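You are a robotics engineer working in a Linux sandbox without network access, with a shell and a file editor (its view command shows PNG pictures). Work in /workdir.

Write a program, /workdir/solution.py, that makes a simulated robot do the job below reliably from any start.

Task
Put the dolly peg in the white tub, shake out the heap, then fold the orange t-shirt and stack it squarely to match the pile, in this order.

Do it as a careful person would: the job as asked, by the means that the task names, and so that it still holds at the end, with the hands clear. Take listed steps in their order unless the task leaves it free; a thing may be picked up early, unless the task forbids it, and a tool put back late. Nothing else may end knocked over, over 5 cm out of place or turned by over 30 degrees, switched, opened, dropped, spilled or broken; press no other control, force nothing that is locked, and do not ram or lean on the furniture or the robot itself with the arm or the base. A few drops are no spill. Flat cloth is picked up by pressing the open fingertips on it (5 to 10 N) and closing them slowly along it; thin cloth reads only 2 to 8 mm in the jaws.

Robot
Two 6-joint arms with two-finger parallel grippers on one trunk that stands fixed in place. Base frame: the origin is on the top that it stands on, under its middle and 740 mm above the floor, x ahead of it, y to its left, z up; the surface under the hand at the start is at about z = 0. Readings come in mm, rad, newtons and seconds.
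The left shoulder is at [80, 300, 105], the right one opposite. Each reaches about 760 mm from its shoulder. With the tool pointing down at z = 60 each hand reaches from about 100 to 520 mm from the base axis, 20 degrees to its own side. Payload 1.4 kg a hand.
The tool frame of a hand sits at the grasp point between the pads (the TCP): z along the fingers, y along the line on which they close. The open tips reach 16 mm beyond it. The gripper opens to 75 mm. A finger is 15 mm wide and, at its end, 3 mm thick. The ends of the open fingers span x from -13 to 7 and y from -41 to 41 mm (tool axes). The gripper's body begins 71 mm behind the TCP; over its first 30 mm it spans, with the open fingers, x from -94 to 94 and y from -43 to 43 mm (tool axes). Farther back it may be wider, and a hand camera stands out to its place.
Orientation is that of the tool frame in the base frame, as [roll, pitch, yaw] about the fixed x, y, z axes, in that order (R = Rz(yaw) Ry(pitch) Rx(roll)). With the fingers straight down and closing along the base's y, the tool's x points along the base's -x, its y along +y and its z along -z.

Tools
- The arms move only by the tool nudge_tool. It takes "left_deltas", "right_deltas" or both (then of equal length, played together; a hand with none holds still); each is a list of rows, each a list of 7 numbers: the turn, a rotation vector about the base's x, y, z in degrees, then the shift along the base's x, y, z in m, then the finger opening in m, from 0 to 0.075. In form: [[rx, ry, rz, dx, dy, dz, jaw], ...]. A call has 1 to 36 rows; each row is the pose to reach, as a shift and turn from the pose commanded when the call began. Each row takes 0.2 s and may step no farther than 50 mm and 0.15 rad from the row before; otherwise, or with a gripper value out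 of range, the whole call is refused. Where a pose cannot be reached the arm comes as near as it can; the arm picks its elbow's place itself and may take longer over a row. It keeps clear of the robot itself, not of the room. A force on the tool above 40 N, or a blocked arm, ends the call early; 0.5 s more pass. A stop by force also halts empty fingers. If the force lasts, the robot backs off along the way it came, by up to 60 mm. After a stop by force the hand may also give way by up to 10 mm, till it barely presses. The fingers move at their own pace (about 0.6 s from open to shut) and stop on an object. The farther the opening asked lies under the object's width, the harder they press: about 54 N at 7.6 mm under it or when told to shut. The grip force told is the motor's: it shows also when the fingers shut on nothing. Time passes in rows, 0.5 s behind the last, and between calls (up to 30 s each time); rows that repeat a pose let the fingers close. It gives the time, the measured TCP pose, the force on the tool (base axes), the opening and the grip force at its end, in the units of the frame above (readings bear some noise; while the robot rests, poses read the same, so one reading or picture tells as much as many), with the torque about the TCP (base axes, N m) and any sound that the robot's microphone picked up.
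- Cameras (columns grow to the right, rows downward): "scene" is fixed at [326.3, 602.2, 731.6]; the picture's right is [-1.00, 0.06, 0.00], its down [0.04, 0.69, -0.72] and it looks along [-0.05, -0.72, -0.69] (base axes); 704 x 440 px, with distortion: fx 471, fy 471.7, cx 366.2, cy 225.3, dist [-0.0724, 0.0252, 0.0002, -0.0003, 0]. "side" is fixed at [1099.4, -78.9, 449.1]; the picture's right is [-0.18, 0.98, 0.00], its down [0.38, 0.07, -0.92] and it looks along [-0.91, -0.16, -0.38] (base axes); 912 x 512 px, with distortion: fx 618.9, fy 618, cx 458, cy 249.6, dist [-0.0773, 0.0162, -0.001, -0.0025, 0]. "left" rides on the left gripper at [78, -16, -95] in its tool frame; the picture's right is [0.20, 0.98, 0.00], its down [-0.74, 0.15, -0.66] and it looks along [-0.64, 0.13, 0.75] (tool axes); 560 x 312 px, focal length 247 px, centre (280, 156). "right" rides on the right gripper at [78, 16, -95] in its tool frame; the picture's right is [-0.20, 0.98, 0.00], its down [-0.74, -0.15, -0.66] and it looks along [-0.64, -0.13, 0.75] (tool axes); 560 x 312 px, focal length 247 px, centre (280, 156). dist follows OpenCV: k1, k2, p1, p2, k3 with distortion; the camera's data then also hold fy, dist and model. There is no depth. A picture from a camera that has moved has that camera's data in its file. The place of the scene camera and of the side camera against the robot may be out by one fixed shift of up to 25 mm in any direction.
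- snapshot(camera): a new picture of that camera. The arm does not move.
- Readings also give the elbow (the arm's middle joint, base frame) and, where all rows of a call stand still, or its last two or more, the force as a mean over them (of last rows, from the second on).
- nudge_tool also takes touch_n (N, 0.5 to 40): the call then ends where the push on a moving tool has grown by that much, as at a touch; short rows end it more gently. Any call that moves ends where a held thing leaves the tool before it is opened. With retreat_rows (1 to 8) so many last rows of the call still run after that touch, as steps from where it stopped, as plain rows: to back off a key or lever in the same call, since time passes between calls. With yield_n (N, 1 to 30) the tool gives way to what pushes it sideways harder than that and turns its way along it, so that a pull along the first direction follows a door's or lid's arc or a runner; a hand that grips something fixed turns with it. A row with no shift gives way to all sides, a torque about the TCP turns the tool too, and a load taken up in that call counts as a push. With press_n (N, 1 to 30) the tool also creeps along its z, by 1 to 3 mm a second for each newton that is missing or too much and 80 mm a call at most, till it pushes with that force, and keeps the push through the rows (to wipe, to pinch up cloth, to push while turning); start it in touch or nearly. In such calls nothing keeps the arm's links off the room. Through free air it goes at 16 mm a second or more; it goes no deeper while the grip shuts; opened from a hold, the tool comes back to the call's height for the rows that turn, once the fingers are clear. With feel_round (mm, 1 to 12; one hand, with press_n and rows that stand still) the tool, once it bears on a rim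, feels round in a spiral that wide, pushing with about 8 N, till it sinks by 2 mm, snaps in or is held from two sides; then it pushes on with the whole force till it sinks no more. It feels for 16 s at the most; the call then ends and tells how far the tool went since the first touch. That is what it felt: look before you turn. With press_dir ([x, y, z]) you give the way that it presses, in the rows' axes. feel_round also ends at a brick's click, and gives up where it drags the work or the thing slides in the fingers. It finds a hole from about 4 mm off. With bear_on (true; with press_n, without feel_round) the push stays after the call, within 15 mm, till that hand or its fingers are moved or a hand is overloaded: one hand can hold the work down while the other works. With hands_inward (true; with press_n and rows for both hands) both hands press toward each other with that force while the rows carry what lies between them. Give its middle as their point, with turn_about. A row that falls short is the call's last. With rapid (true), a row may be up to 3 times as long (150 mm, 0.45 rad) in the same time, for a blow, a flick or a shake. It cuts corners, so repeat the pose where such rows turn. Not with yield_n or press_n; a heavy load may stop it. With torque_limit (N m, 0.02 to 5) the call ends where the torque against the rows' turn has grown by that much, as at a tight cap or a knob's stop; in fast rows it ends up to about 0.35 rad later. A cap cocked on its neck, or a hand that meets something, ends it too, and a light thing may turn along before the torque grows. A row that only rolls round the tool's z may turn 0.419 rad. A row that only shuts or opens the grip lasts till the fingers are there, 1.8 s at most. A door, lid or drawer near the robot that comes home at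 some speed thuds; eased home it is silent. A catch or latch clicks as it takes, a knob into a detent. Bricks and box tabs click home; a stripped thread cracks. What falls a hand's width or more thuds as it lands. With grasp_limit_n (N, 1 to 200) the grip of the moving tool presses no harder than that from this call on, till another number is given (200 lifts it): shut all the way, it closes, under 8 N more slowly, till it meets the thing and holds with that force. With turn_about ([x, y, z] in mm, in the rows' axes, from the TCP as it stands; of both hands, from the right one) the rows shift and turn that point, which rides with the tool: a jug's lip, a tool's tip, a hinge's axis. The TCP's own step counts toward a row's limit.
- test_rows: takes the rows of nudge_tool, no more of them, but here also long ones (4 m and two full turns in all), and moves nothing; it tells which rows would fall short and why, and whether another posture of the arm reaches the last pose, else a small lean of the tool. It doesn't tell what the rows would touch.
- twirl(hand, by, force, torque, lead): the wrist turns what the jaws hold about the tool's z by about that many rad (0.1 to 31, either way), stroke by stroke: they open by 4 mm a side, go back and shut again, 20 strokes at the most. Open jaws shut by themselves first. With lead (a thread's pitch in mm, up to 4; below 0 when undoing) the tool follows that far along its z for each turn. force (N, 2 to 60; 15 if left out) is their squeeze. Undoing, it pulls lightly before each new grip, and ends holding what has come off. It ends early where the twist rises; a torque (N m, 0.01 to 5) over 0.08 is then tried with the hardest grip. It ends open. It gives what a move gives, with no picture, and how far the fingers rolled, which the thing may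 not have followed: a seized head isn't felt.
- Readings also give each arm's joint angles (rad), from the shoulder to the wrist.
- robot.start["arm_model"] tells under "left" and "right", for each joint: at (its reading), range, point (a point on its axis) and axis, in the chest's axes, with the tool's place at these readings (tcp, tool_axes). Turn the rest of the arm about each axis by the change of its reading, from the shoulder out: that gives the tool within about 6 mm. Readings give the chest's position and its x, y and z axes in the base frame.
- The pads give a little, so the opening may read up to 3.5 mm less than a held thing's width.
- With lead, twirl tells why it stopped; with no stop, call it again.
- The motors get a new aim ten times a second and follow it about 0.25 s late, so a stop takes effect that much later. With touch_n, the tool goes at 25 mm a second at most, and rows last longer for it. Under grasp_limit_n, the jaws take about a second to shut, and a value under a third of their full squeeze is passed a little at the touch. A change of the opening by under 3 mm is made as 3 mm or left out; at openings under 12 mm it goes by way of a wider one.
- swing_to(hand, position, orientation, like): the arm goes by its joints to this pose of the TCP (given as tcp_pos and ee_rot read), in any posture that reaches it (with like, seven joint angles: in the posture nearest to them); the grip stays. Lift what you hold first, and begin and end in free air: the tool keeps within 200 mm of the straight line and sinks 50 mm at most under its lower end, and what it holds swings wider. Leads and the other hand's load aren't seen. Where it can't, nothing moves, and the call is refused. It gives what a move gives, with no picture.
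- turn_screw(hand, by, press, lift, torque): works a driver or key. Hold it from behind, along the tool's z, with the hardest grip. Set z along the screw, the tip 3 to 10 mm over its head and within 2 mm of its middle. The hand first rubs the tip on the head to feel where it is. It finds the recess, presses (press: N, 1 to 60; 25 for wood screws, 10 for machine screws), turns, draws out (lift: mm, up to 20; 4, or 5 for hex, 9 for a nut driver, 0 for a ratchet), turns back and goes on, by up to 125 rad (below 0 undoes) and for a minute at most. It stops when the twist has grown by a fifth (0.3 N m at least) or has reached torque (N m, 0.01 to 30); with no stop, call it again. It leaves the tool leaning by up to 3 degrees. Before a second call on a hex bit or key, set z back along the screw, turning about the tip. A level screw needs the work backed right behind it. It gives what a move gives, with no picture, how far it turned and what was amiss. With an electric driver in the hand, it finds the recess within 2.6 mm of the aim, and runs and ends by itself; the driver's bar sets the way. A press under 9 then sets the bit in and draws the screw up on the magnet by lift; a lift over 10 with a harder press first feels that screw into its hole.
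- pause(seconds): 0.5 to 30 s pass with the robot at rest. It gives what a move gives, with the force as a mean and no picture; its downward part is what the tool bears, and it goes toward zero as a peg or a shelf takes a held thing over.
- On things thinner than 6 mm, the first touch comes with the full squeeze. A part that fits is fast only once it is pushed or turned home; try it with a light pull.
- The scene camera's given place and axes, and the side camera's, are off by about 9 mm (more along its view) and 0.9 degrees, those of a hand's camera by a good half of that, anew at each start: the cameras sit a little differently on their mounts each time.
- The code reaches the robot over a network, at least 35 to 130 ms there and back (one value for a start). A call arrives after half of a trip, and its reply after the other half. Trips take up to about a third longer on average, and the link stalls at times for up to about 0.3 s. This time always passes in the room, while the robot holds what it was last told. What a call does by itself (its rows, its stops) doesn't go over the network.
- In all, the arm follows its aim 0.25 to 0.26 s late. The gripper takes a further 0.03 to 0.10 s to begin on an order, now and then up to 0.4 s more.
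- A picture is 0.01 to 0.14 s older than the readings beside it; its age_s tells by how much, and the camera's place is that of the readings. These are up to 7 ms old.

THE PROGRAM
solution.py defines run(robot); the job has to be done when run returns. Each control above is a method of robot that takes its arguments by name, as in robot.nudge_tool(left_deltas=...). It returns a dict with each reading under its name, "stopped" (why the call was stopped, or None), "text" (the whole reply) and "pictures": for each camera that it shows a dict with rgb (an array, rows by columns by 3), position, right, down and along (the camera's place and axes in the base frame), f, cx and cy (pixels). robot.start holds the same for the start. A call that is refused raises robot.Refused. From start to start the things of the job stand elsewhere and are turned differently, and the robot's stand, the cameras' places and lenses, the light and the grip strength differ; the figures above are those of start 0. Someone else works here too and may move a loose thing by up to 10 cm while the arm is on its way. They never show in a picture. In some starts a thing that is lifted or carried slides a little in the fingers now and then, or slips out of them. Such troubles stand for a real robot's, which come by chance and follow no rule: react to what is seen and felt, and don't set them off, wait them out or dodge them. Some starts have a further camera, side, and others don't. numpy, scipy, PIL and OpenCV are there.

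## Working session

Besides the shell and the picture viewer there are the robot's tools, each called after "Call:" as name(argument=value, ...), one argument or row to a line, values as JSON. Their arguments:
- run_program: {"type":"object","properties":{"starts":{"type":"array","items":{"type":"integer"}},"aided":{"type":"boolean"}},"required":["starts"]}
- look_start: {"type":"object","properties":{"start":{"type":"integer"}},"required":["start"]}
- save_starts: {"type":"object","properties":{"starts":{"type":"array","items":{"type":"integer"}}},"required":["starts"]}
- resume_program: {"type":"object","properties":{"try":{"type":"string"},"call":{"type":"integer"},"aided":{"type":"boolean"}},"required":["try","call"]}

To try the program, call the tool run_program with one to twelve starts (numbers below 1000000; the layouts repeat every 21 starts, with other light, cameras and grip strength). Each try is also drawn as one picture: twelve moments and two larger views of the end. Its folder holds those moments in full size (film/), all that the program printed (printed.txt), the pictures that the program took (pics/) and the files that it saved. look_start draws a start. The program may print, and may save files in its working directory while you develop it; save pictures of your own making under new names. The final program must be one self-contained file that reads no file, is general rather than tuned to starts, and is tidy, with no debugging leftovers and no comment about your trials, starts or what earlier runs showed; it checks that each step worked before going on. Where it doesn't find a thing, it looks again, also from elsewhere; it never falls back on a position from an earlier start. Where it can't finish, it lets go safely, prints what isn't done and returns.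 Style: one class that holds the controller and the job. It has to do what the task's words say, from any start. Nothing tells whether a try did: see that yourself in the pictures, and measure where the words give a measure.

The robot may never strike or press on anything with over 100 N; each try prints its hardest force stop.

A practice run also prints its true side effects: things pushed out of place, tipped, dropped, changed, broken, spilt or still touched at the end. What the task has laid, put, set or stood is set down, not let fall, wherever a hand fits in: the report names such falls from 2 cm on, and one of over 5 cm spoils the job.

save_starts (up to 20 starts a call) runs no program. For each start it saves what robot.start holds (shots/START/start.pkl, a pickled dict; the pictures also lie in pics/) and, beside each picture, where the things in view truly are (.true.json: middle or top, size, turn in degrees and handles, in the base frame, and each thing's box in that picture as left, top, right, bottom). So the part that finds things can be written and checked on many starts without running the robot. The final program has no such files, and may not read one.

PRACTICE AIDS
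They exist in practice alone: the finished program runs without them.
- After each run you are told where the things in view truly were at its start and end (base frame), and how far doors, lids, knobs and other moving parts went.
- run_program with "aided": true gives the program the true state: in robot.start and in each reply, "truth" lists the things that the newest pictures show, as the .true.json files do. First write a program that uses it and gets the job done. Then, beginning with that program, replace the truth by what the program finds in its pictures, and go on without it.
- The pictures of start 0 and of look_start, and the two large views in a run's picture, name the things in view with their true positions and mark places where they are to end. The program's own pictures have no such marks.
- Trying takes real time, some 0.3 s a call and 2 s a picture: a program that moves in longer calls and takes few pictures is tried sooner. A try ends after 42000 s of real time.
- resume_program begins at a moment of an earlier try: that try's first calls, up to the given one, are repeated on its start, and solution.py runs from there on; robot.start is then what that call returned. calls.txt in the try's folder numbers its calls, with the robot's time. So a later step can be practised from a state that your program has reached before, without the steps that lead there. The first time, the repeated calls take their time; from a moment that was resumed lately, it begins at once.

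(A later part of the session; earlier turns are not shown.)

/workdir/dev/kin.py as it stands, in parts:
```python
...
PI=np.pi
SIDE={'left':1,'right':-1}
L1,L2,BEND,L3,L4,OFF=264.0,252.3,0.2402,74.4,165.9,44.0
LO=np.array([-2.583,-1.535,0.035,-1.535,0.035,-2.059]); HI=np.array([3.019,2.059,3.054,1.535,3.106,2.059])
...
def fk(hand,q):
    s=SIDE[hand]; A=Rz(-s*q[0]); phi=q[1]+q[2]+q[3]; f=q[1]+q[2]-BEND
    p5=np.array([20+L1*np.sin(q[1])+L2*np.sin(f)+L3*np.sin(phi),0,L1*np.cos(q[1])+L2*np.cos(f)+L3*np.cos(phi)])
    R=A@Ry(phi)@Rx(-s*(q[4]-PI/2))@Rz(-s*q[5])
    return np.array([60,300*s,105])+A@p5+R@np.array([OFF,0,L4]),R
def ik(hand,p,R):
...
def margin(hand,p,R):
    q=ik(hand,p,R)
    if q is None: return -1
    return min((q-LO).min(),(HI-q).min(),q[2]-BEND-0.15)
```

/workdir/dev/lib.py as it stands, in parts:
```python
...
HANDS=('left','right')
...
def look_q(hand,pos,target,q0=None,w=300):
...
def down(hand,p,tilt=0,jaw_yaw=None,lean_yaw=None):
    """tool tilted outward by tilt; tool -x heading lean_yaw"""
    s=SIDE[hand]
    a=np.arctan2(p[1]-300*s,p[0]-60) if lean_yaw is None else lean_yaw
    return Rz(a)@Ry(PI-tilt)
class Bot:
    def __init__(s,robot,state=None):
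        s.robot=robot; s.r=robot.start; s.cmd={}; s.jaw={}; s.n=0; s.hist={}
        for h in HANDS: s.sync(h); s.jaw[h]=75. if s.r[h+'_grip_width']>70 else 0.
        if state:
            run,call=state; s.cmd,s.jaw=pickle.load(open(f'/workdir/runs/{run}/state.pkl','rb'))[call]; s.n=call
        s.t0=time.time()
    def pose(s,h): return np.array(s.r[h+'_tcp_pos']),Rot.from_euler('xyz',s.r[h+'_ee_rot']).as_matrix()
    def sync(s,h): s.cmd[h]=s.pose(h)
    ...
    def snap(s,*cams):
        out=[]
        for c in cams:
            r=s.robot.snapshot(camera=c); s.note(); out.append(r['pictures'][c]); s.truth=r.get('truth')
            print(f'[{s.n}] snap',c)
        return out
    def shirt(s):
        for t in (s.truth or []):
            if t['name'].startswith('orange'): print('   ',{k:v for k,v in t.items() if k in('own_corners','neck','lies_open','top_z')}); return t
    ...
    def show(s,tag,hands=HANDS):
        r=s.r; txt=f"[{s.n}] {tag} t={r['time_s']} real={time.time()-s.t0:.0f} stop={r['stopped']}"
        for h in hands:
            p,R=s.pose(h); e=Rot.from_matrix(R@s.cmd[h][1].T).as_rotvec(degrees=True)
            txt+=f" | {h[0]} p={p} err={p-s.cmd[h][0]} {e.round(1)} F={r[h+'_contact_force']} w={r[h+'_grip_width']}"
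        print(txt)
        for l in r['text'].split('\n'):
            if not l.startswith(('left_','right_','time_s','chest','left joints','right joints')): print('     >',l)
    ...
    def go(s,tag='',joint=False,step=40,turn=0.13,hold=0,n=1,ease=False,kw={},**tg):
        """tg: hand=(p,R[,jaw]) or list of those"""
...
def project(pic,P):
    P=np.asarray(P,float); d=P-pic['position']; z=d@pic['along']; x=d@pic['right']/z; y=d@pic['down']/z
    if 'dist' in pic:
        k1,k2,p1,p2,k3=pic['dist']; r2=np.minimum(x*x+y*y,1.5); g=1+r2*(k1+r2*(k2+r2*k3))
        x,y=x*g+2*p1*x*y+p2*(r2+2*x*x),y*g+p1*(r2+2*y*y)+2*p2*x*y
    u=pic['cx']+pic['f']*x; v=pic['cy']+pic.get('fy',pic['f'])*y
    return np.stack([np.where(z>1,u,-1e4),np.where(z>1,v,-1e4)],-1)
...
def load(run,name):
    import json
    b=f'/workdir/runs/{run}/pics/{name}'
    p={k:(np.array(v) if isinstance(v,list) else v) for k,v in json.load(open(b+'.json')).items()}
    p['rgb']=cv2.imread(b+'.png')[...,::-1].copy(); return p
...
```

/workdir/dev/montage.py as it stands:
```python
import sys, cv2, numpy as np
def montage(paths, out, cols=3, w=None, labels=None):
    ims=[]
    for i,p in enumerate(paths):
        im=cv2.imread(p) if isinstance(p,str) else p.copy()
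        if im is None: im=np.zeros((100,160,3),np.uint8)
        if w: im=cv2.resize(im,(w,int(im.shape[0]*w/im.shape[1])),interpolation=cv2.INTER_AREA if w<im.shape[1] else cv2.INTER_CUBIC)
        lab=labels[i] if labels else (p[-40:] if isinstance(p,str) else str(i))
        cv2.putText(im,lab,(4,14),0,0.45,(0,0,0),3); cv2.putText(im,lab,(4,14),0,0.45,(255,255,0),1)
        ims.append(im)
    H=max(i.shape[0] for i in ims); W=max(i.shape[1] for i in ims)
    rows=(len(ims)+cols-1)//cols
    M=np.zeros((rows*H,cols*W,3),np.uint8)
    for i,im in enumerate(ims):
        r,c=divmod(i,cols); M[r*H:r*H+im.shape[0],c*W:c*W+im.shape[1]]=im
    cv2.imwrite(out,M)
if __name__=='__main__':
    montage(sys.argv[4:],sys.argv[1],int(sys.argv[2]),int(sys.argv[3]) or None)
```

View /workdir/view/a.png

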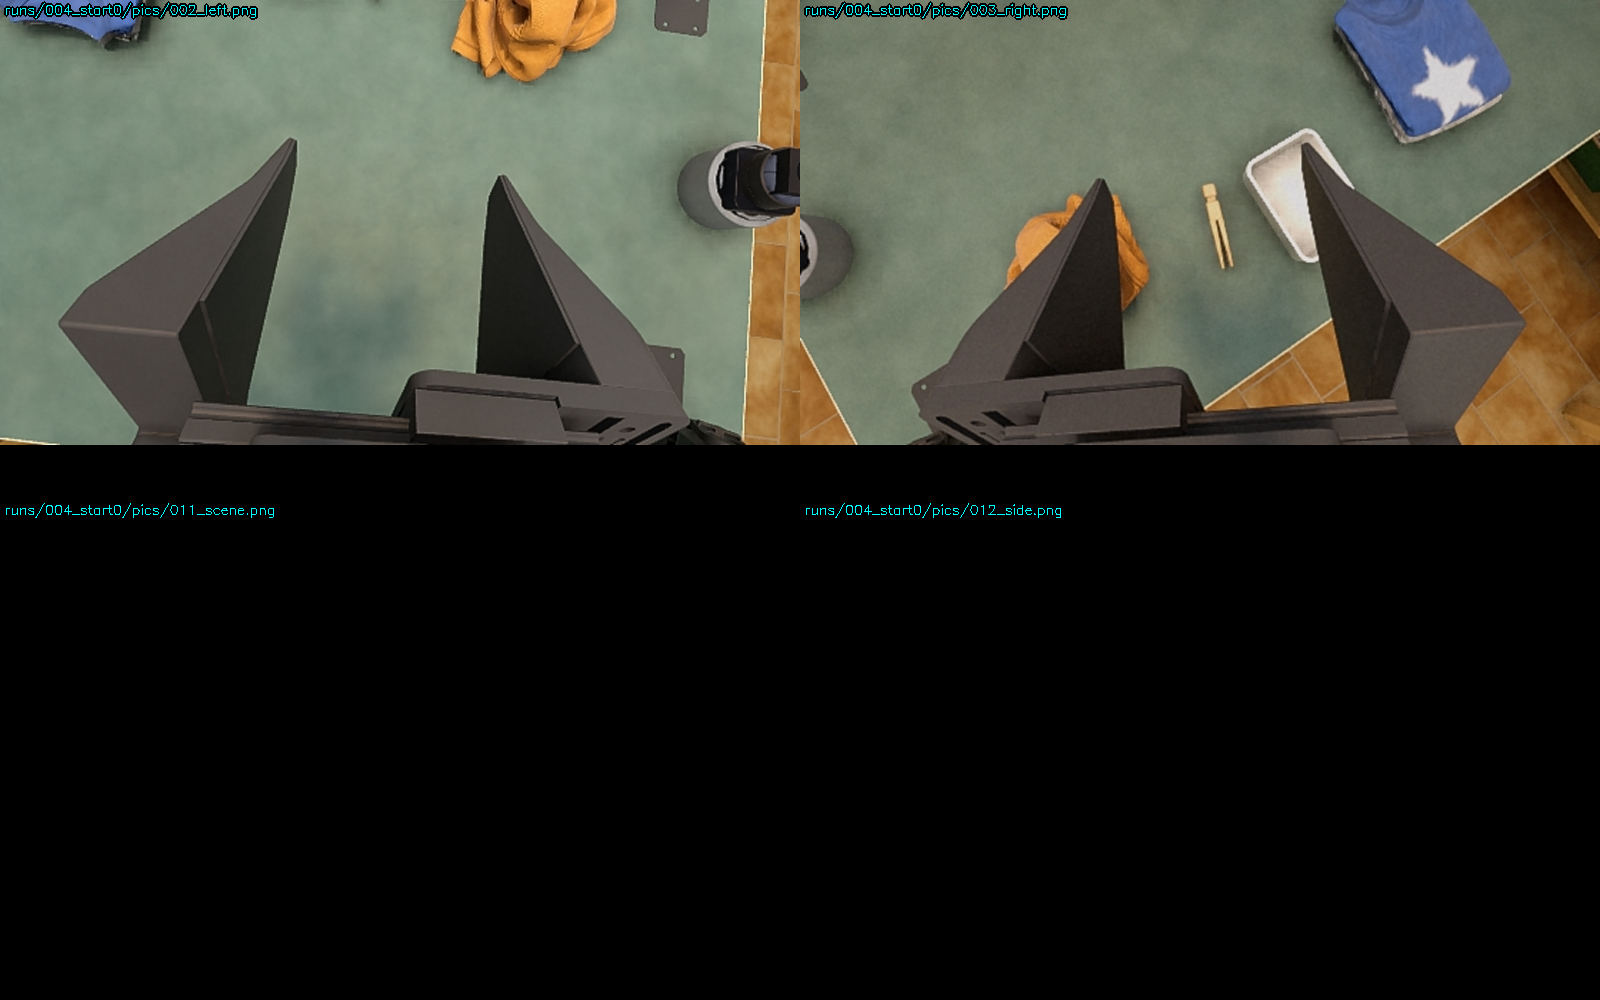

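```bash
cd /workdir; cat runs/004_start0/calls.txt; python3 dev/montage.py view/a.png 2 700 runs/004_start0/pics/013_scene.png runs/004_start0/pics/014_side.png; ls runs/004_start0/film; python3 -c "
import cv2;print(cv2.imread('runs/004_start0/film.png').shape)"
```

```text
1 4.6 s nudge_tool
2 4.7 s snapshot
3 4.7 s snapshot
4 4.8 s snapshot
5 4.8 s snapshot
6 9.7 s nudge_tool
7 11.6 s nudge_tool
8 14.8 s nudge_tool
9 16.3 s nudge_tool
10 20.4 s nudge_tool
11 20.5 s snapshot
12 20.5 s snapshot
00_0s.png
01_0s.png
02_5s.png
03_5s.png
04_12s.png
05_12s.png
06_20s.png
07_20s.png
08_20s.png
09_20s.png
10_21s.png
11_21s.png
(1000, 1280, 3)
```

View /workdir/runs/004_start0/film.png

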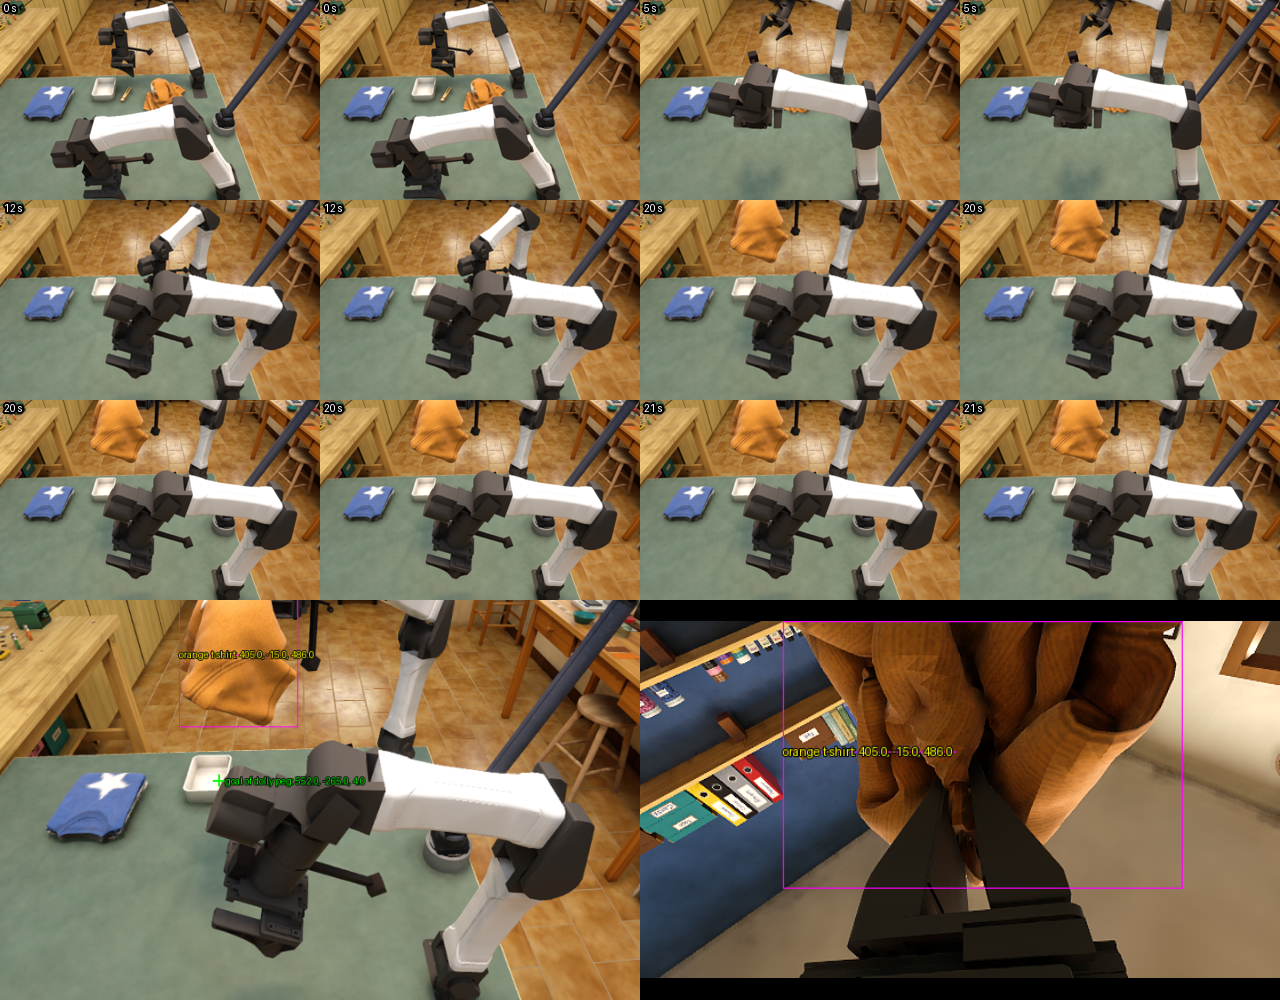

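View /workdir/view/a.png

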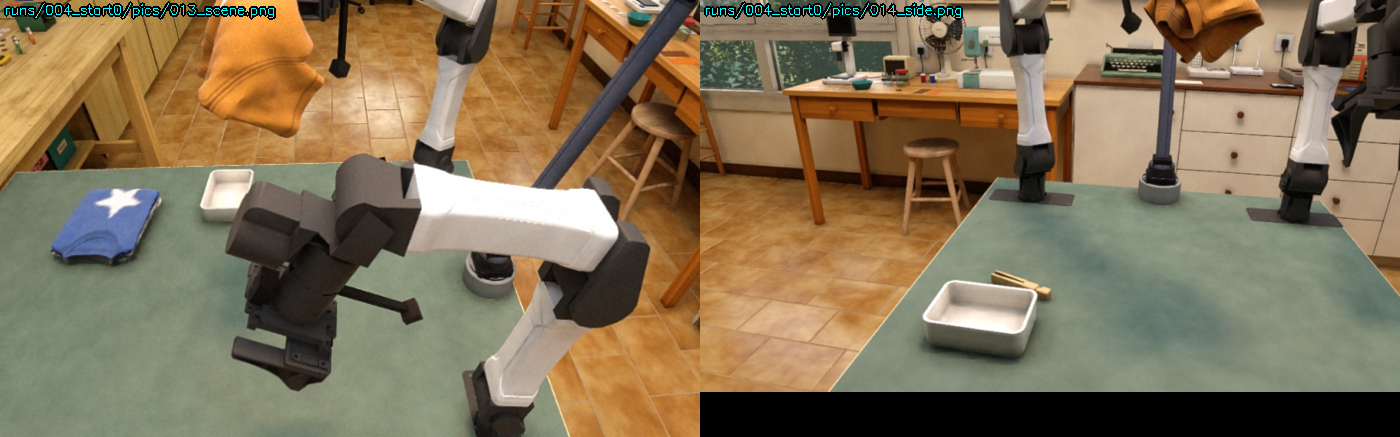

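```bash
cd /workdir; which gcc g++ cc clang tcc; python3 - <<'EOF'
import json,sys
sys.path.insert(0,'dev')
from lib import *
import pickle
from montage import montage
for i in (0,2,1,4):
    for t in json.load(open(f'shots/{i}/pics/000_scene.true.json'))['things']:
        if t['name'].startswith('orange'): print(i,t)
ims=[]
for i in (7,21,13,3,11,16,22,9):
    s=pickle.load(open(f'shots/{i}/start.pkl','rb')); p=s['pictures']['scene']
    u,v=project(p,[250,-200,30]).astype(int); ims.append(p['rgb'][v-60:v+60,u-75:u+75,::-1])
montage(ims,'view/a.png',4,375,[str(i) for i in (7,21,13,3,11,16,22,9)])
EOF
```

```text
0 {'name': 'orange t-shirt', 'centre': [254.0, -203.0, 32.0], 'corners': [[210.0, -301.0, 2.0], [354.0, -133.0, 4.0], [306.0, -102.0, 3.0], [137.0, -251.0, 8.0]], 'top_z': 111.0, 'own_corners': [[250.0, -124.0, 1.0], [259.0, -196.0, 1.0], [156.0, -252.0, 1.0], [331.0, -148.0, 1.0]], 'lies_open': 0.21, 'neck': [232.0, -287.0, 5.0], 'box': [315, 172, 407, 244]}
2 {'name': 'orange t-shirt', 'centre': [254.0, -203.0, 32.0], 'corners': [[210.0, -301.0, 2.0], [354.0, -133.0, 4.0], [306.0, -102.0, 3.0], [137.0, -251.0, 8.0]], 'top_z': 111.0, 'own_corners': [[250.0, -124.0, 1.0], [259.0, -196.0, 1.0], [156.0, -252.0, 1.0], [331.0, -148.0, 1.0]], 'lies_open': 0.21, 'neck': [232.0, -287.0, 5.0], 'box': [329, 186, 434, 268]}
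1 {'name': 'orange t-shirt', 'centre': [236.0, -197.0, 32.0], 'corners': [[184.0, -298.0, 3.0], [353.0, -149.0, 8.0], [280.0, -99.0, 2.0], [136.0, -267.0, 4.0]], 'top_z': 111.0, 'own_corners': [[240.0, -276.0, 1.0], [231.0, -204.0, 1.0], [334.0, -148.0, 1.0], [159.0, -252.0, 1.0]], 'lies_open': 0.21, 'neck': [258.0, -113.0, 5.0], 'box': [330, 194, 420, 260]}
4 {'name': 'orange t-shirt', 'centre': [236.0, -197.0, 32.0], 'corners': [[184.0, -298.0, 3.0], [353.0, -149.0, 8.0], [280.0, -99.0, 2.0], [136.0, -267.0, 4.0]], 'top_z': 111.0, 'own_corners': [[240.0, -276.0, 1.0], [231.0, -204.0, 1.0], [334.0, -148.0, 1.0], [159.0, -252.0, 1.0]], 'lies_open': 0.21, 'neck': [258.0, -113.0, 5.0], 'box': [359, 196, 454, 291]}which: no gcc in (/usr/local/sbin:/usr/local/bin:/usr/sbin:/usr/bin:/sbin:/bin)
which: no g++ in (/usr/local/sbin:/usr/local/bin:/usr/sbin:/usr/bin:/sbin:/bin)
which: no cc in (/usr/local/sbin:/usr/local/bin:/usr/sbin:/usr/bin:/sbin:/bin)
which: no clang in (/usr/local/sbin:/usr/local/bin:/usr/sbin:/usr/bin:/sbin:/bin)
which: no tcc in (/usr/local/sbin:/usr/local/bin:/usr/sbin:/usr/bin:/sbin:/bin)
```

View /workdir/view/a.png

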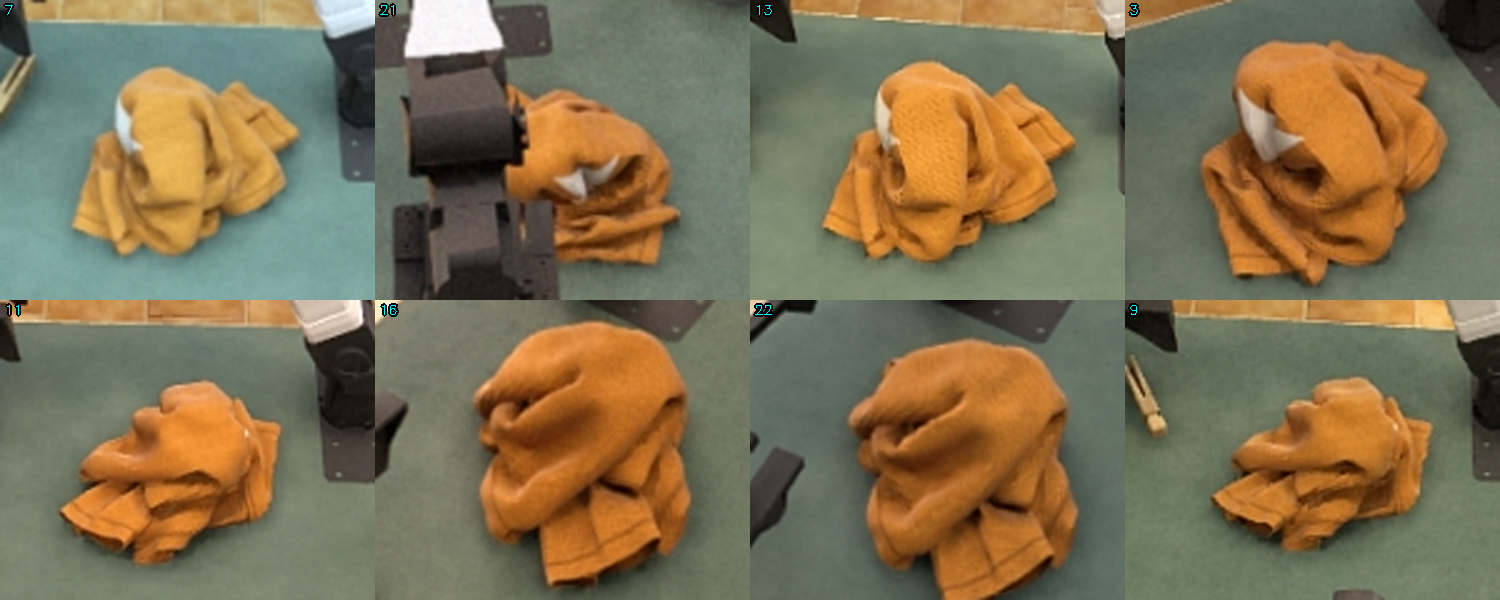

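```bash
cd /workdir; cat >> dev/lib.py <<'EOF'
def ikv(hand,p,R):
    s=SIDE[hand]; w=np.asarray(p,float)-R@np.array([OFF,0,L4])-np.array([60,300*s,105])
    psi=np.arctan2(w[...,1],w[...,0]); c,sn=np.cos(psi)[...,None],np.sin(psi)[...,None]
    M0=c*R[...,0,:]+sn*R[...,1,:]; M1=c*R[...,1,:]-sn*R[...,0,:]
    b=np.arcsin(np.clip(-M1[...,2],-1,1)); phi=np.arctan2(M0[...,2],R[...,2,2]); phi=np.where(phi<-PI/4,phi+2*PI,phi)
    r=np.hypot(w[...,0],w[...,1])-20-L3*np.sin(phi); z=w[...,2]-L3*np.cos(phi)
    k=(r*r+z*z-L1*L1-L2*L2)/(2*L1*L2); e=np.arccos(np.clip(k,-1,1))
    q2=np.arctan2(r,z)-np.arctan2(L2*np.sin(e),L1+L2*np.cos(e)); q3=e+BEND
    q=np.stack([-s*psi,q2,q3,phi-q2-q3,PI/2-s*b,-s*np.arctan2(M1[...,0],M1[...,1])],-1)
    m=np.minimum(np.minimum(q-LO,HI-q).min(-1),np.where(k>1,1-k,e)-0.25)
    return q,m
def tool(head,pitch=0,roll=0):
    """head: heading of tool x (camera side); pitch>0 points fingers away from camera side; roll about tool x"""
    a=np.stack(np.broadcast_arrays(np.asarray(head)+PI,PI-np.asarray(pitch),roll),-1)
    return Rot.from_euler('ZYX',a.reshape(-1,3)).as_matrix().reshape(a.shape[:-1]+(3,3))
def fit(hand,p,head,pitch=0,roll=0,w=(1,1,4),need=0.08,pr=(-0.9,0.62),verbose=True):
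    H,P,Q=np.meshgrid(np.radians(np.arange(-90,91,5)),np.arange(pr[0],pr[1]+.001,0.05),np.arange(-1.6,1.61,0.05),indexing='ij')
    R=tool(head+H,P,Q); q,m=ikv(hand,p,R)
    c=(w[0]*H)**2+(w[1]*(P-pitch))**2+(w[2]*(Q-roll))**2+1e3*np.maximum(need-m,0)
    i=np.unravel_index(c.argmin(),c.shape)
    if verbose: print('   fit',hand,np.array(p),'dhead,pitch,roll',np.degrees([H[i],P[i],Q[i]]).round(),'m',m[i].round(2))
    return R[i]
def startno(): return int(os.getcwd().split('start')[-1].split('_')[0])
EOF
cat > solution.py <<'EOF'
import sys; sys.path.insert(0,'/workdir/dev')
from lib import *
def pinch(b,h,xy,head,mode,opening=50):
    p=np.array([*xy,14.]); R=fit(h,p,head)
    up=p-R[:,2]*90
    b.go('over',joint=True,**{h:(up,R,opening)})
    if mode==0:
        b.go('down',**{h:(p+[0,0,8],R)})
        b.go('pinch',n=1,kw=dict(press_n=6),hold=3,**{h:(None,None)})
        b.go('pinch',n=5,kw=dict(press_n=6),hold=2,**{h:(None,None,0)})
    else:
        b.go('down',hold=1,**{h:(p+[0,0,-10],R)})
        b.go('pinch',n=4,hold=1,**{h:(None,None,0)})
def run(robot):
    b=Bot(robot); k=startno(); mode=int(k>=2)
    A=k in (0,2)
    p=np.array([300,-330,220.]); b.go(joint=True,right=(p,down('right',p,0.5)))
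    pinch(b,'left',(318,-135) if A else (318,-148),np.radians(60),mode)
    p=np.array([400,30,70.]); R=fit('left',p,np.radians(60))
    b.go('drag',left=[(b.cmd['left'][0]+[0,0,40],None),(p,R)])
    b.go(joint=True,right=fk('right',look_q('right',(300,-280,430),(300,-200,0))))
    b.snap('right','scene'); t=b.shirt()
    c=np.array(t['own_corners'][2 if A else 3],float)[:2]; d=np.array(t['centre'][:2])-c; d/=np.linalg.norm(d)
    pinch(b,'right',c+15*d,np.arctan2(-d[1],-d[0]),mode)
    b.snap('right','left')
    pl=np.array([330,210,450.]); pr=pl*[1,-1,1]
    Rl=fit('left',pl,PI/2,w=(2,1,.3)); Rr=fit('right',pr,-PI/2,w=(2,1,.3))
    b.go('lift',joint=True,left=(pl,Rl),right=(pr,Rr),hold=2)
    b.snap('right','left','scene','side'); b.shirt()
EOF
cd dev; python3 -c "
from lib import *
t=time.time();fit('left',(318,-135,14),1.05);print(time.time()-t)
fit('left',(330,210,450),PI/2,w=(2,1,.3));fit('right',(330,-210,450),-PI/2,w=(2,1,.3))"
```

```text
   fit left [ 318 -135   14] dhead,pitch,roll [ 0. 11.  0.] m 0.12
0.11523795127868652
   fit left [330 210 450] dhead,pitch,roll [  0.   3. -60.] m 0.09
   fit right [ 330 -210  450] dhead,pitch,roll [ 0.  3. 60.] m 0.09
```

Call:
run_program(
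  starts=[0,1,2,4],
  aided=true,
)

```text
start 0: the program crashed; ended at 2 s after 1 calls; force stops 0; side effects: none; picture: runs/005_start0/film.png
truly, at the start (base frame, mm): dolly peg middle [442.0, -236.0, 9.0], turned -20.0 degrees; dolly tub top [552.0, -265.0, 4.0], turned -1.0 degrees; orange t-shirt middle [254.0, -203.0, 32.0], its own corners (two of the hem, then the upper outer ends) [[250.0, -124.0, 1.0], [259.0, -196.0, 1.0], [156.0, -252.0, 1.0], [331.0, -148.0, 1.0]], the middle of its top edge [232.0, -287.0, 5.0], 21% lying open; white tub middle [552.0, -265.0, 23.0], turned -1.0 degrees; folded blue t-shirt middle [807.0, -180.0, 31.0], turned -5.0 degrees; folded white t-shirt middle [819.0, -182.0, 10.0], turned -7.0 degrees
truly, at the end (base frame, mm): dolly peg middle [442.0, -236.0, 9.0], turned -20.0 degrees; dolly tub top [552.0, -265.0, 4.0], turned -1.0 degrees; orange t-shirt middle [254.0, -203.0, 32.0], its own corners (two of the hem, then the upper outer ends) [[250.0, -124.0, 1.0], [259.0, -196.0, 1.0], [156.0, -252.0, 1.0], [331.0, -148.0, 1.0]], the middle of its top edge [232.0, -287.0, 5.0], 21% lying open; white tub middle [552.0, -265.0, 23.0], turned -1.0 degrees
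[1]  t=1.6 real=1 stop=None | r p=[ 296.3 -326.4  224. ] err=[-3.7  3.6  4. ] [ 0.8  0.5 -0.3] F=[0.7, 1.1, 2.8] w=75.1
   fit left [ 318. -135.   14.] dhead,pitch,roll [ 0. 11.  0.] m 0.12
Traceback (most recent call last):
  File "solution.py", line 18, in run
    pinch(b,'left',(318,-135) if A else (318,-148),np.radians(60),mode)
    ~~~~~^^^^^^^^^^^^^^^^^^^^^^^^^^^^^^^^^^^^^^^^^^^^^^^^^^^^^^^^^^^^^^
  File "solution.py", line 6, in pinch
    b.go('over',joint=True,**{h:(up,R,opening)})
    ~~~~^^^^^^^^^^^^^^^^^^^^^^^^^^^^^^^^^^^^^^^^
  File "/workdir/dev/lib.py", line 95, in go
    sg={h:s.seg(h,last[h],nxt[h],n,joint,ease) for h in tg}; ok=True
          ~~~~~^^^^^^^^^^^^^^^^^^^^^^^^^^^^^^^
  File "/workdir/dev/lib.py", line 81, in seg
    p,R=fk(h,q0+u*(q1-q0)) if joint else (p0+u*(p1-p0),Rot.from_rotvec(u*rv).as_matrix()@R0)
                   ~~^~~
TypeError: unsupported operand type(s) for -: 'NoneType' and 'float'

start 1: the program crashed; ended at 2 s after 1 calls; force stops 0; side effects: none; picture: runs/005_start1/film.png
truly, at the start (base frame, mm): dolly peg middle [451.0, -272.0, 9.0], turned 3.0 degrees; dolly tub top [538.0, -276.0, 4.0], turned 2.0 degrees; orange t-shirt middle [236.0, -197.0, 32.0], its own corners (two of the hem, then the upper outer ends) [[240.0, -276.0, 1.0], [231.0, -204.0, 1.0], [334.0, -148.0, 1.0], [159.0, -252.0, 1.0]], the middle of its top edge [258.0, -113.0, 5.0], 21% lying open; white tub middle [538.0, -276.0, 23.0], turned 2.0 degrees; brass thumb nut middle [500.0, 336.0, -185.0], turned -180.0 degrees; brass thumb nut middle [554.0, 336.0, -185.0], turned -180.0 degrees; fretwork board middle [527.0, 228.0, -190.0], turned 180.0 degrees; brass thumb nut middle [608.0, 336.0, -185.0], turned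 -180.0 degrees; folded blue t-shirt middle [761.0, -186.0, 31.0], turned 28.0 degrees; folded white t-shirt middle [773.0, -184.0, 10.0], turned 25.0 degrees
truly, at the end (base frame, mm): dolly peg middle [451.0, -272.0, 9.0], turned 3.0 degrees; dolly tub top [538.0, -276.0, 4.0], turned 2.0 degrees; orange t-shirt middle [236.0, -197.0, 32.0], its own corners (two of the hem, then the upper outer ends) [[240.0, -276.0, 1.0], [231.0, -204.0, 1.0], [334.0, -148.0, 1.0], [159.0, -252.0, 1.0]], the middle of its top edge [258.0, -113.0, 5.0], 21% lying open; brass thumb nut middle [500.0, 336.0, -185.0], turned -180.0 degrees; white tub middle [538.0, -276.0, 23.0], turned 2.0 degrees; brass thumb nut middle [554.0, 336.0, -185.0], turned -180.0 degrees; fretwork board middle [527.0, 228.0, -190.0], turned 180.0 degrees; brass thumb nut middle [608.0, 336.0, -185.0], turned -180.0 degrees
[1]  t=1.6 real=1 stop=None | r p=[ 294.6 -324.   223. ] err=[-5.4  6.   3. ] [0.9 0.8 0.6] F=[0.2, 0.1, 2.9] w=75.0
   fit left [ 318. -148.   14.] dhead,pitch,roll [ 0. 11. -3.] m 0.11
Traceback (most recent call last):
  File "solution.py", line 18, in run
    pinch(b,'left',(318,-135) if A else (318,-148),np.radians(60),mode)
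    ~~~~~^^^^^^^^^^^^^^^^^^^^^^^^^^^^^^^^^^^^^^^^^^^^^^^^^^^^^^^^^^^^^^
  File "solution.py", line 6, in pinch
    b.go('over',joint=True,**{h:(up,R,opening)})
    ~~~~^^^^^^^^^^^^^^^^^^^^^^^^^^^^^^^^^^^^^^^^
  File "/workdir/dev/lib.py", line 95, in go
    sg={h:s.seg(h,last[h],nxt[h],n,joint,ease) for h in tg}; ok=True
          ~~~~~^^^^^^^^^^^^^^^^^^^^^^^^^^^^^^^
  File "/workdir/dev/lib.py", line 81, in seg
    p,R=fk(h,q0+u*(q1-q0)) if joint else (p0+u*(p1-p0),Rot.from_rotvec(u*rv).as_matrix()@R0)
                   ~~^~~
TypeError: unsupported operand type(s) for -: 'NoneType' and 'float'

start 2: the program crashed; ended at 2 s after 1 calls; force stops 0; side effects: none; picture: runs/005_start2/film.png
truly, at the start (base frame, mm): dolly peg middle [447.0, -257.0, 9.0], turned -1.0 degrees; dolly tub top [536.0, -271.0, 4.0], turned 1.0 degrees; orange t-shirt middle [254.0, -203.0, 32.0], its own corners (two of the hem, then the upper outer ends) [[250.0, -124.0, 1.0], [259.0, -196.0, 1.0], [156.0, -252.0, 1.0], [331.0, -148.0, 1.0]], the middle of its top edge [232.0, -287.0, 5.0], 21% lying open; white tub middle [536.0, -271.0, 23.0], turned 1.0 degrees; folded blue t-shirt middle [763.0, -242.0, 31.0], turned 20.0 degrees; folded white t-shirt middle [769.0, -239.0, 10.0], turned 17.0 degrees
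truly, at the end (base frame, mm): dolly peg middle [447.0, -257.0, 9.0], turned -1.0 degrees; dolly tub top [536.0, -271.0, 4.0], turned 1.0 degrees; orange t-shirt middle [254.0, -203.0, 32.0], its own corners (two of the hem, then the upper outer ends) [[250.0, -124.0, 1.0], [259.0, -196.0, 1.0], [156.0, -252.0, 1.0], [331.0, -148.0, 1.0]], the middle of its top edge [232.0, -287.0, 5.0], 21% lying open; white tub middle [536.0, -271.0, 23.0], turned 1.0 degrees
[1]  t=1.6 real=1 stop=None | r p=[ 295.8 -325.4  224.1] err=[-4.2  4.6  4.1] [0.7 0.4 0.2] F=[-0.3, 0.4, 3.2] w=75.0
   fit left [ 318. -135.   14.] dhead,pitch,roll [ 0. 11.  0.] m 0.12
Traceback (most recent call last):
  File "solution.py", line 18, in run
    pinch(b,'left',(318,-135) if A else (318,-148),np.radians(60),mode)
    ~~~~~^^^^^^^^^^^^^^^^^^^^^^^^^^^^^^^^^^^^^^^^^^^^^^^^^^^^^^^^^^^^^^
  File "solution.py", line 6, in pinch
    b.go('over',joint=True,**{h:(up,R,opening)})
    ~~~~^^^^^^^^^^^^^^^^^^^^^^^^^^^^^^^^^^^^^^^^
  File "/workdir/dev/lib.py", line 95, in go
    sg={h:s.seg(h,last[h],nxt[h],n,joint,ease) for h in tg}; ok=True
          ~~~~~^^^^^^^^^^^^^^^^^^^^^^^^^^^^^^^
  File "/workdir/dev/lib.py", line 81, in seg
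    p,R=fk(h,q0+u*(q1-q0)) if joint else (p0+u*(p1-p0),Rot.from_rotvec(u*rv).as_matrix()@R0)
                   ~~^~~
TypeError: unsupported operand type(s) for -: 'NoneType' and 'float'

start 4: the program crashed; ended at 2 s after 1 calls; force stops 0; side effects: none; picture: runs/005_start4/film.png
truly, at the start (base frame, mm): dolly peg middle [447.0, -279.0, 9.0], turned 13.0 degrees; dolly tub top [542.0, -308.0, 4.0], turned 4.0 degrees; orange t-shirt middle [236.0, -197.0, 32.0], its own corners (two of the hem, then the upper outer ends) [[240.0, -276.0, 1.0], [231.0, -204.0, 1.0], [334.0, -148.0, 1.0], [159.0, -252.0, 1.0]], the middle of its top edge [258.0, -113.0, 5.0], 21% lying open; white tub middle [542.0, -308.0, 23.0], turned 4.0 degrees; folded blue t-shirt middle [777.0, -206.0, 31.0], turned 20.0 degrees; folded white t-shirt middle [783.0, -204.0, 10.0], turned 18.0 degrees; slab glass board middle [97.0, 228.0, -196.0], turned 180.0 degrees
truly, at the end (base frame, mm): dolly peg middle [447.0, -279.0, 9.0], turned 13.0 degrees; dolly tub top [542.0, -308.0, 4.0], turned 4.0 degrees; orange t-shirt middle [236.0, -197.0, 32.0], its own corners (two of the hem, then the upper outer ends) [[240.0, -276.0, 1.0], [231.0, -204.0, 1.0], [334.0, -148.0, 1.0], [159.0, -252.0, 1.0]], the middle of its top edge [258.0, -113.0, 5.0], 21% lying open; white tub middle [542.0, -308.0, 23.0], turned 4.0 degrees; slab glass board middle [97.0, 228.0, -196.0], turned 180.0 degrees
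[1]  t=1.6 real=1 stop=None | r p=[ 296.1 -325.1  222.9] err=[-3.9  4.9  2.9] [0.7 0.7 0. ] F=[0.4, 0.3, 2.6] w=75.1
   fit left [ 318. -148.   14.] dhead,pitch,roll [ 0. 11. -3.] m 0.11
Traceback (most recent call last):
  File "solution.py", line 18, in run
    pinch(b,'left',(318,-135) if A else (318,-148),np.radians(60),mode)
    ~~~~~^^^^^^^^^^^^^^^^^^^^^^^^^^^^^^^^^^^^^^^^^^^^^^^^^^^^^^^^^^^^^^
  File "solution.py", line 6, in pinch
    b.go('over',joint=True,**{h:(up,R,opening)})
    ~~~~^^^^^^^^^^^^^^^^^^^^^^^^^^^^^^^^^^^^^^^^
  File "/workdir/dev/lib.py", line 95, in go
    sg={h:s.seg(h,last[h],nxt[h],n,joint,ease) for h in tg}; ok=True
          ~~~~~^^^^^^^^^^^^^^^^^^^^^^^^^^^^^^^
  File "/workdir/dev/lib.py", line 81, in seg
    p,R=fk(h,q0+u*(q1-q0)) if joint else (p0+u*(p1-p0),Rot.from_rotvec(u*rv).as_matrix()@R0)
                   ~~^~~
TypeError: unsupported operand type(s) for -: 'NoneType' and 'float'
```

```bash
cd /workdir; ls -l --time-style=full-iso runs/*/solution.py runs/*/film.png
```

```text
-rw-r--r-- 1 agent agent 1082158 1970-01-01 00:00:00.000000000 +0000 runs/003_start0/film.png
-rw-r--r-- 1 agent agent     792 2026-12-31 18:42:31.978653001 +0000 runs/003_start0/solution.py
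-rw-r--r-- 1 agent agent 1149137 1970-01-01 00:00:00.000000000 +0000 runs/004_start0/film.png
-rw-r--r-- 1 agent agent     761 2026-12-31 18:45:40.550069781 +0000 runs/004_start0/solution.py
-rw-r--r-- 1 agent agent 1122661 1970-01-01 00:00:00.000000000 +0000 runs/005_start0/film.png
-rw-r--r-- 1 agent agent    1439 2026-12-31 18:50:35.407261216 +0000 runs/005_start0/solution.py
-rw-r--r-- 1 agent agent 1122749 1970-01-01 00:00:00.000000000 +0000 runs/005_start1/film.png
-rw-r--r-- 1 agent agent    1439 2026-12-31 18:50:33.487246450 +0000 runs/005_start1/solution.py
-rw-r--r-- 1 agent agent 1159355 1970-01-01 00:00:00.000000000 +0000 runs/005_start2/film.png
-rw-r--r-- 1 agent agent    1439 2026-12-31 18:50:36.229233437 +0000 runs/005_start2/solution.py
-rw-r--r-- 1 agent agent 1061338 1970-01-01 00:00:00.000000000 +0000 runs/005_start4/film.png
-rw-r--r-- 1 agent agent    1439 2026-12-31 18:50:36.004677860 +0000 runs/005_start4/solution.py
```

```bash
cd /workdir; cat > dev/mock.py <<'EOF'
"""kinematic stand-in for the robot: checks row limits and reach"""
import sys,os,pickle,runpy,json,glob
sys.path.insert(0,'/workdir/dev')
from lib import *
class Refused(Exception): pass
class Mock:
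    Refused=Refused
    def __init__(s,k,state=None):
        s.start=pickle.load(open(f'/workdir/shots/{k}/start.pkl','rb')); s.t=0
        s.truth=json.load(open(f'/workdir/shots/{k}/pics/000_scene.true.json'))['things']; s.start['truth']=s.truth
        s.cmd={h:(np.array(s.start[h+'_tcp_pos']),Rot.from_euler('xyz',s.start[h+'_ee_rot']).as_matrix()) for h in HANDS}; s.jaw={h:75. for h in HANDS}
        if state:
            s.cmd,s.jaw=pickle.load(open(f'/workdir/runs/{state[0]}/state.pkl','rb'))[state[1]]; s.start.update(s.reply())
    def reply(s):
        r={'stopped':None,'text':'','time_s':round(s.t,1),'truth':s.truth}
        for h in HANDS:
            p,R=s.cmd[h]; q=ik(h,p,R)
            r.update({h+'_tcp_pos':list(p),h+'_ee_rot':list(Rot.from_matrix(R).as_euler('xyz')),h+'_contact_force':[0,0,0],h+'_mean force':[0,0,0],h+'_grip_width':max(s.jaw[h],4),h+'_joint angles':list(np.insert(q,2,0))})
        return r
    def nudge_tool(s,left_deltas=None,right_deltas=None,rapid=False,**kw):
        k=3 if rapid else 1
        for h,rows in (('left',left_deltas),('right',right_deltas)):
            if rows is None: continue
            assert 1<=len(rows)<=36; p0,R0=s.cmd[h]; a=s.cmd[h]
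            for i,w in enumerate(rows):
                b=(p0+1000*np.array(w[3:6]),Rot.from_rotvec(w[:3],degrees=True).as_matrix()@R0)
                assert np.linalg.norm(a[0]-b[0])<=50*k and Rot.from_matrix(a[1]@b[1].T).magnitude()<=0.15*k and 0<=w[6]<=0.075,(h,i,w)
                assert margin(h,*b)>0,(h,i,b[0],ik(h,*b))
                a=b
            s.cmd[h]=a; s.jaw[h]=1000*rows[-1][6]; n=len(rows)
        s.t+=0.2*n+0.5
        return s.reply()
    def pause(s,seconds): s.t+=seconds; return s.reply()
    def snapshot(s,camera): return {'pictures':{camera:s.start['pictures'][camera]},'truth':s.truth,'stopped':None,'text':''}
if __name__=='__main__':
    state=(sys.argv[2],int(sys.argv[3])) if len(sys.argv)>3 else None
    for k in sys.argv[1].split(','):
        d=f'/tmp/mock_start{k}'; os.makedirs(d,exist_ok=True); os.chdir(d)
        m=Mock(int(k)%21,state); runpy.run_path('/workdir/solution.py')['run'](m); sys.stdout.flush(); print('mock ok',k,round(m.t),'s',file=sys.stderr)
EOF
python3 - <<'EOF'
import re
s=open('/workdir/dev/lib.py').read()
s=s.replace("        s.t0=time.time()\n","        s.t0=time.time(); sys.stdout=open('log.txt','w',buffering=1)\n")
open('/workdir/dev/lib.py','w').write(s)
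s=open('/workdir/solution.py').read()
s=s.replace("up=p-R[:,2]*90\n","up=p+[0,0,90]\n").replace("(up,R,opening)","(up,fit(h,up,head),opening)")
s=s.replace("b.go('down',**","b.go('down',joint=True,**").replace("b.go('down',hold","b.go('down',joint=True,hold").replace("b.go('drag',","b.go('drag',joint=True,").replace("b.cmd['left'][0]+[0,0,40]","b.cmd['left'][0]+[5,20,40]")
open('/workdir/solution.py','w').write(s)
EOF
python3 dev/mock.py 0,1,2,4; grep -h -e fit -e '!!' /tmp/mock_start0/log.txt
```

```text
   fit left [ 318. -135.   14.] dhead,pitch,roll [ 0. 11.  0.] m 0.12
   fit left [ 318. -135.  104.] dhead,pitch,roll [ 5. 23. -3.] m 0.14
   fit left [400.  30.  70.] dhead,pitch,roll [0. 0. 0.] m 0.19
   fit right [ 169.42 -245.29   14.  ] dhead,pitch,roll [0. 0. 0.] m 0.5
   fit right [ 169.42 -245.29  104.  ] dhead,pitch,roll [0. 0. 0.] m 0.21
   fit left [330. 210. 450.] dhead,pitch,roll [  0.   3. -60.] m 0.09
   fit right [ 330. -210.  450.] dhead,pitch,roll [ 0.  3. 60.] m 0.09
mock ok 0 29 s
mock ok 1 29 s
mock ok 2 26 s
mock ok 4 26 s
```

Call:
run_program(
  starts=[0,1,2,4],
  aided=true,
)

```text
start 0: the program ran to its end; ended at 57 s after 20 calls; force stops 0; side effects: star tee is still touched; picture: runs/006_start0/film.png
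truly, at the start (base frame, mm): dolly peg middle [442.0, -236.0, 9.0], turned -20.0 degrees; dolly tub top [552.0, -265.0, 4.0], turned -1.0 degrees; orange t-shirt middle [254.0, -203.0, 32.0], its own corners (two of the hem, then the upper outer ends) [[250.0, -124.0, 1.0], [259.0, -196.0, 1.0], [156.0, -252.0, 1.0], [331.0, -148.0, 1.0]], the middle of its top edge [232.0, -287.0, 5.0], 21% lying open; white tub middle [552.0, -265.0, 23.0], turned -1.0 degrees; folded blue t-shirt middle [807.0, -180.0, 31.0], turned -5.0 degrees; folded white t-shirt middle [819.0, -182.0, 10.0], turned -7.0 degrees
truly, at the end (base frame, mm): dolly peg middle [442.0, -236.0, 9.0], turned -20.0 degrees; dolly tub top [552.0, -265.0, 4.0], turned -1.0 degrees; orange t-shirt middle [333.0, 20.0, 332.0], its own corners (two of the hem, then the upper outer ends) [[335.0, 167.0, 153.0], [334.0, -130.0, 165.0], [318.0, -214.0, 437.0], [354.0, 207.0, 371.0]], the middle of its top edge [335.0, -10.0, 300.0], 15% lying open

start 1: the program ran to its end; ended at 36 s after 20 calls; force stops 0; side effects: star tee is still touched; picture: runs/006_start1/film.png
truly, at the start (base frame, mm): dolly peg middle [451.0, -272.0, 9.0], turned 3.0 degrees; dolly tub top [538.0, -276.0, 4.0], turned 2.0 degrees; orange t-shirt middle [236.0, -197.0, 32.0], its own corners (two of the hem, then the upper outer ends) [[240.0, -276.0, 1.0], [231.0, -204.0, 1.0], [334.0, -148.0, 1.0], [159.0, -252.0, 1.0]], the middle of its top edge [258.0, -113.0, 5.0], 21% lying open; white tub middle [538.0, -276.0, 23.0], turned 2.0 degrees; brass thumb nut middle [500.0, 336.0, -185.0], turned -180.0 degrees; brass thumb nut middle [554.0, 336.0, -185.0], turned -180.0 degrees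; fretwork board middle [527.0, 228.0, -190.0], turned 180.0 degrees; brass thumb nut middle [608.0, 336.0, -185.0], turned -180.0 degrees; folded blue t-shirt middle [761.0, -186.0, 31.0], turned 28.0 degrees; folded white t-shirt middle [773.0, -184.0, 10.0], turned 25.0 degrees
truly, at the end (base frame, mm): dolly peg middle [451.0, -272.0, 9.0], turned 3.0 degrees; dolly tub top [538.0, -276.0, 4.0], turned 2.0 degrees; orange t-shirt middle [342.0, 192.0, 183.0], its own corners (two of the hem, then the upper outer ends) [[257.0, 139.0, 2.0], [410.0, 170.0, 131.0], [372.0, 222.0, 396.0], [341.0, 251.0, 4.0]], the middle of its top edge [391.0, 145.0, 201.0], 12% lying open

start 2: the program ran to its end; ended at 44 s after 18 calls; force stops 0; side effects: star tee is still touched; picture: runs/006_start2/film.png
truly, at the start (base frame, mm): dolly peg middle [447.0, -257.0, 9.0], turned -1.0 degrees; dolly tub top [536.0, -271.0, 4.0], turned 1.0 degrees; orange t-shirt middle [254.0, -203.0, 32.0], its own corners (two of the hem, then the upper outer ends) [[250.0, -124.0, 1.0], [259.0, -196.0, 1.0], [156.0, -252.0, 1.0], [331.0, -148.0, 1.0]], the middle of its top edge [232.0, -287.0, 5.0], 21% lying open; white tub middle [536.0, -271.0, 23.0], turned 1.0 degrees; folded blue t-shirt middle [763.0, -242.0, 31.0], turned 20.0 degrees; folded white t-shirt middle [769.0, -239.0, 10.0], turned 17.0 degrees
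truly, at the end (base frame, mm): dolly peg middle [447.0, -257.0, 9.0], turned -1.0 degrees; dolly tub top [536.0, -271.0, 4.0], turned 1.0 degrees; orange t-shirt middle [344.0, 23.0, 336.0], its own corners (two of the hem, then the upper outer ends) [[357.0, 183.0, 164.0], [327.0, -114.0, 153.0], [340.0, -207.0, 442.0], [350.0, 200.0, 391.0]], the middle of its top edge [352.0, -12.0, 308.0], 16% lying open

start 4: the program ran to its end; ended at 33 s after 18 calls; force stops 0; side effects: star tee is still touched; picture: runs/006_start4/film.png
truly, at the start (base frame, mm): dolly peg middle [447.0, -279.0, 9.0], turned 13.0 degrees; dolly tub top [542.0, -308.0, 4.0], turned 4.0 degrees; orange t-shirt middle [236.0, -197.0, 32.0], its own corners (two of the hem, then the upper outer ends) [[240.0, -276.0, 1.0], [231.0, -204.0, 1.0], [334.0, -148.0, 1.0], [159.0, -252.0, 1.0]], the middle of its top edge [258.0, -113.0, 5.0], 21% lying open; white tub middle [542.0, -308.0, 23.0], turned 4.0 degrees; folded blue t-shirt middle [777.0, -206.0, 31.0], turned 20.0 degrees; folded white t-shirt middle [783.0, -204.0, 10.0], turned 18.0 degrees; slab glass board middle [97.0, 228.0, -196.0], turned 180.0 degrees
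truly, at the end (base frame, mm): dolly peg middle [447.0, -279.0, 9.0], turned 13.0 degrees; dolly tub top [542.0, -308.0, 4.0], turned 4.0 degrees; orange t-shirt middle [343.0, 190.0, 212.0], its own corners (two of the hem, then the upper outer ends) [[305.0, 260.0, 2.0], [352.0, 162.0, 151.0], [350.0, 218.0, 437.0], [370.0, 186.0, 9.0]], the middle of its top edge [342.0, 125.0, 233.0], 10% lying open
```

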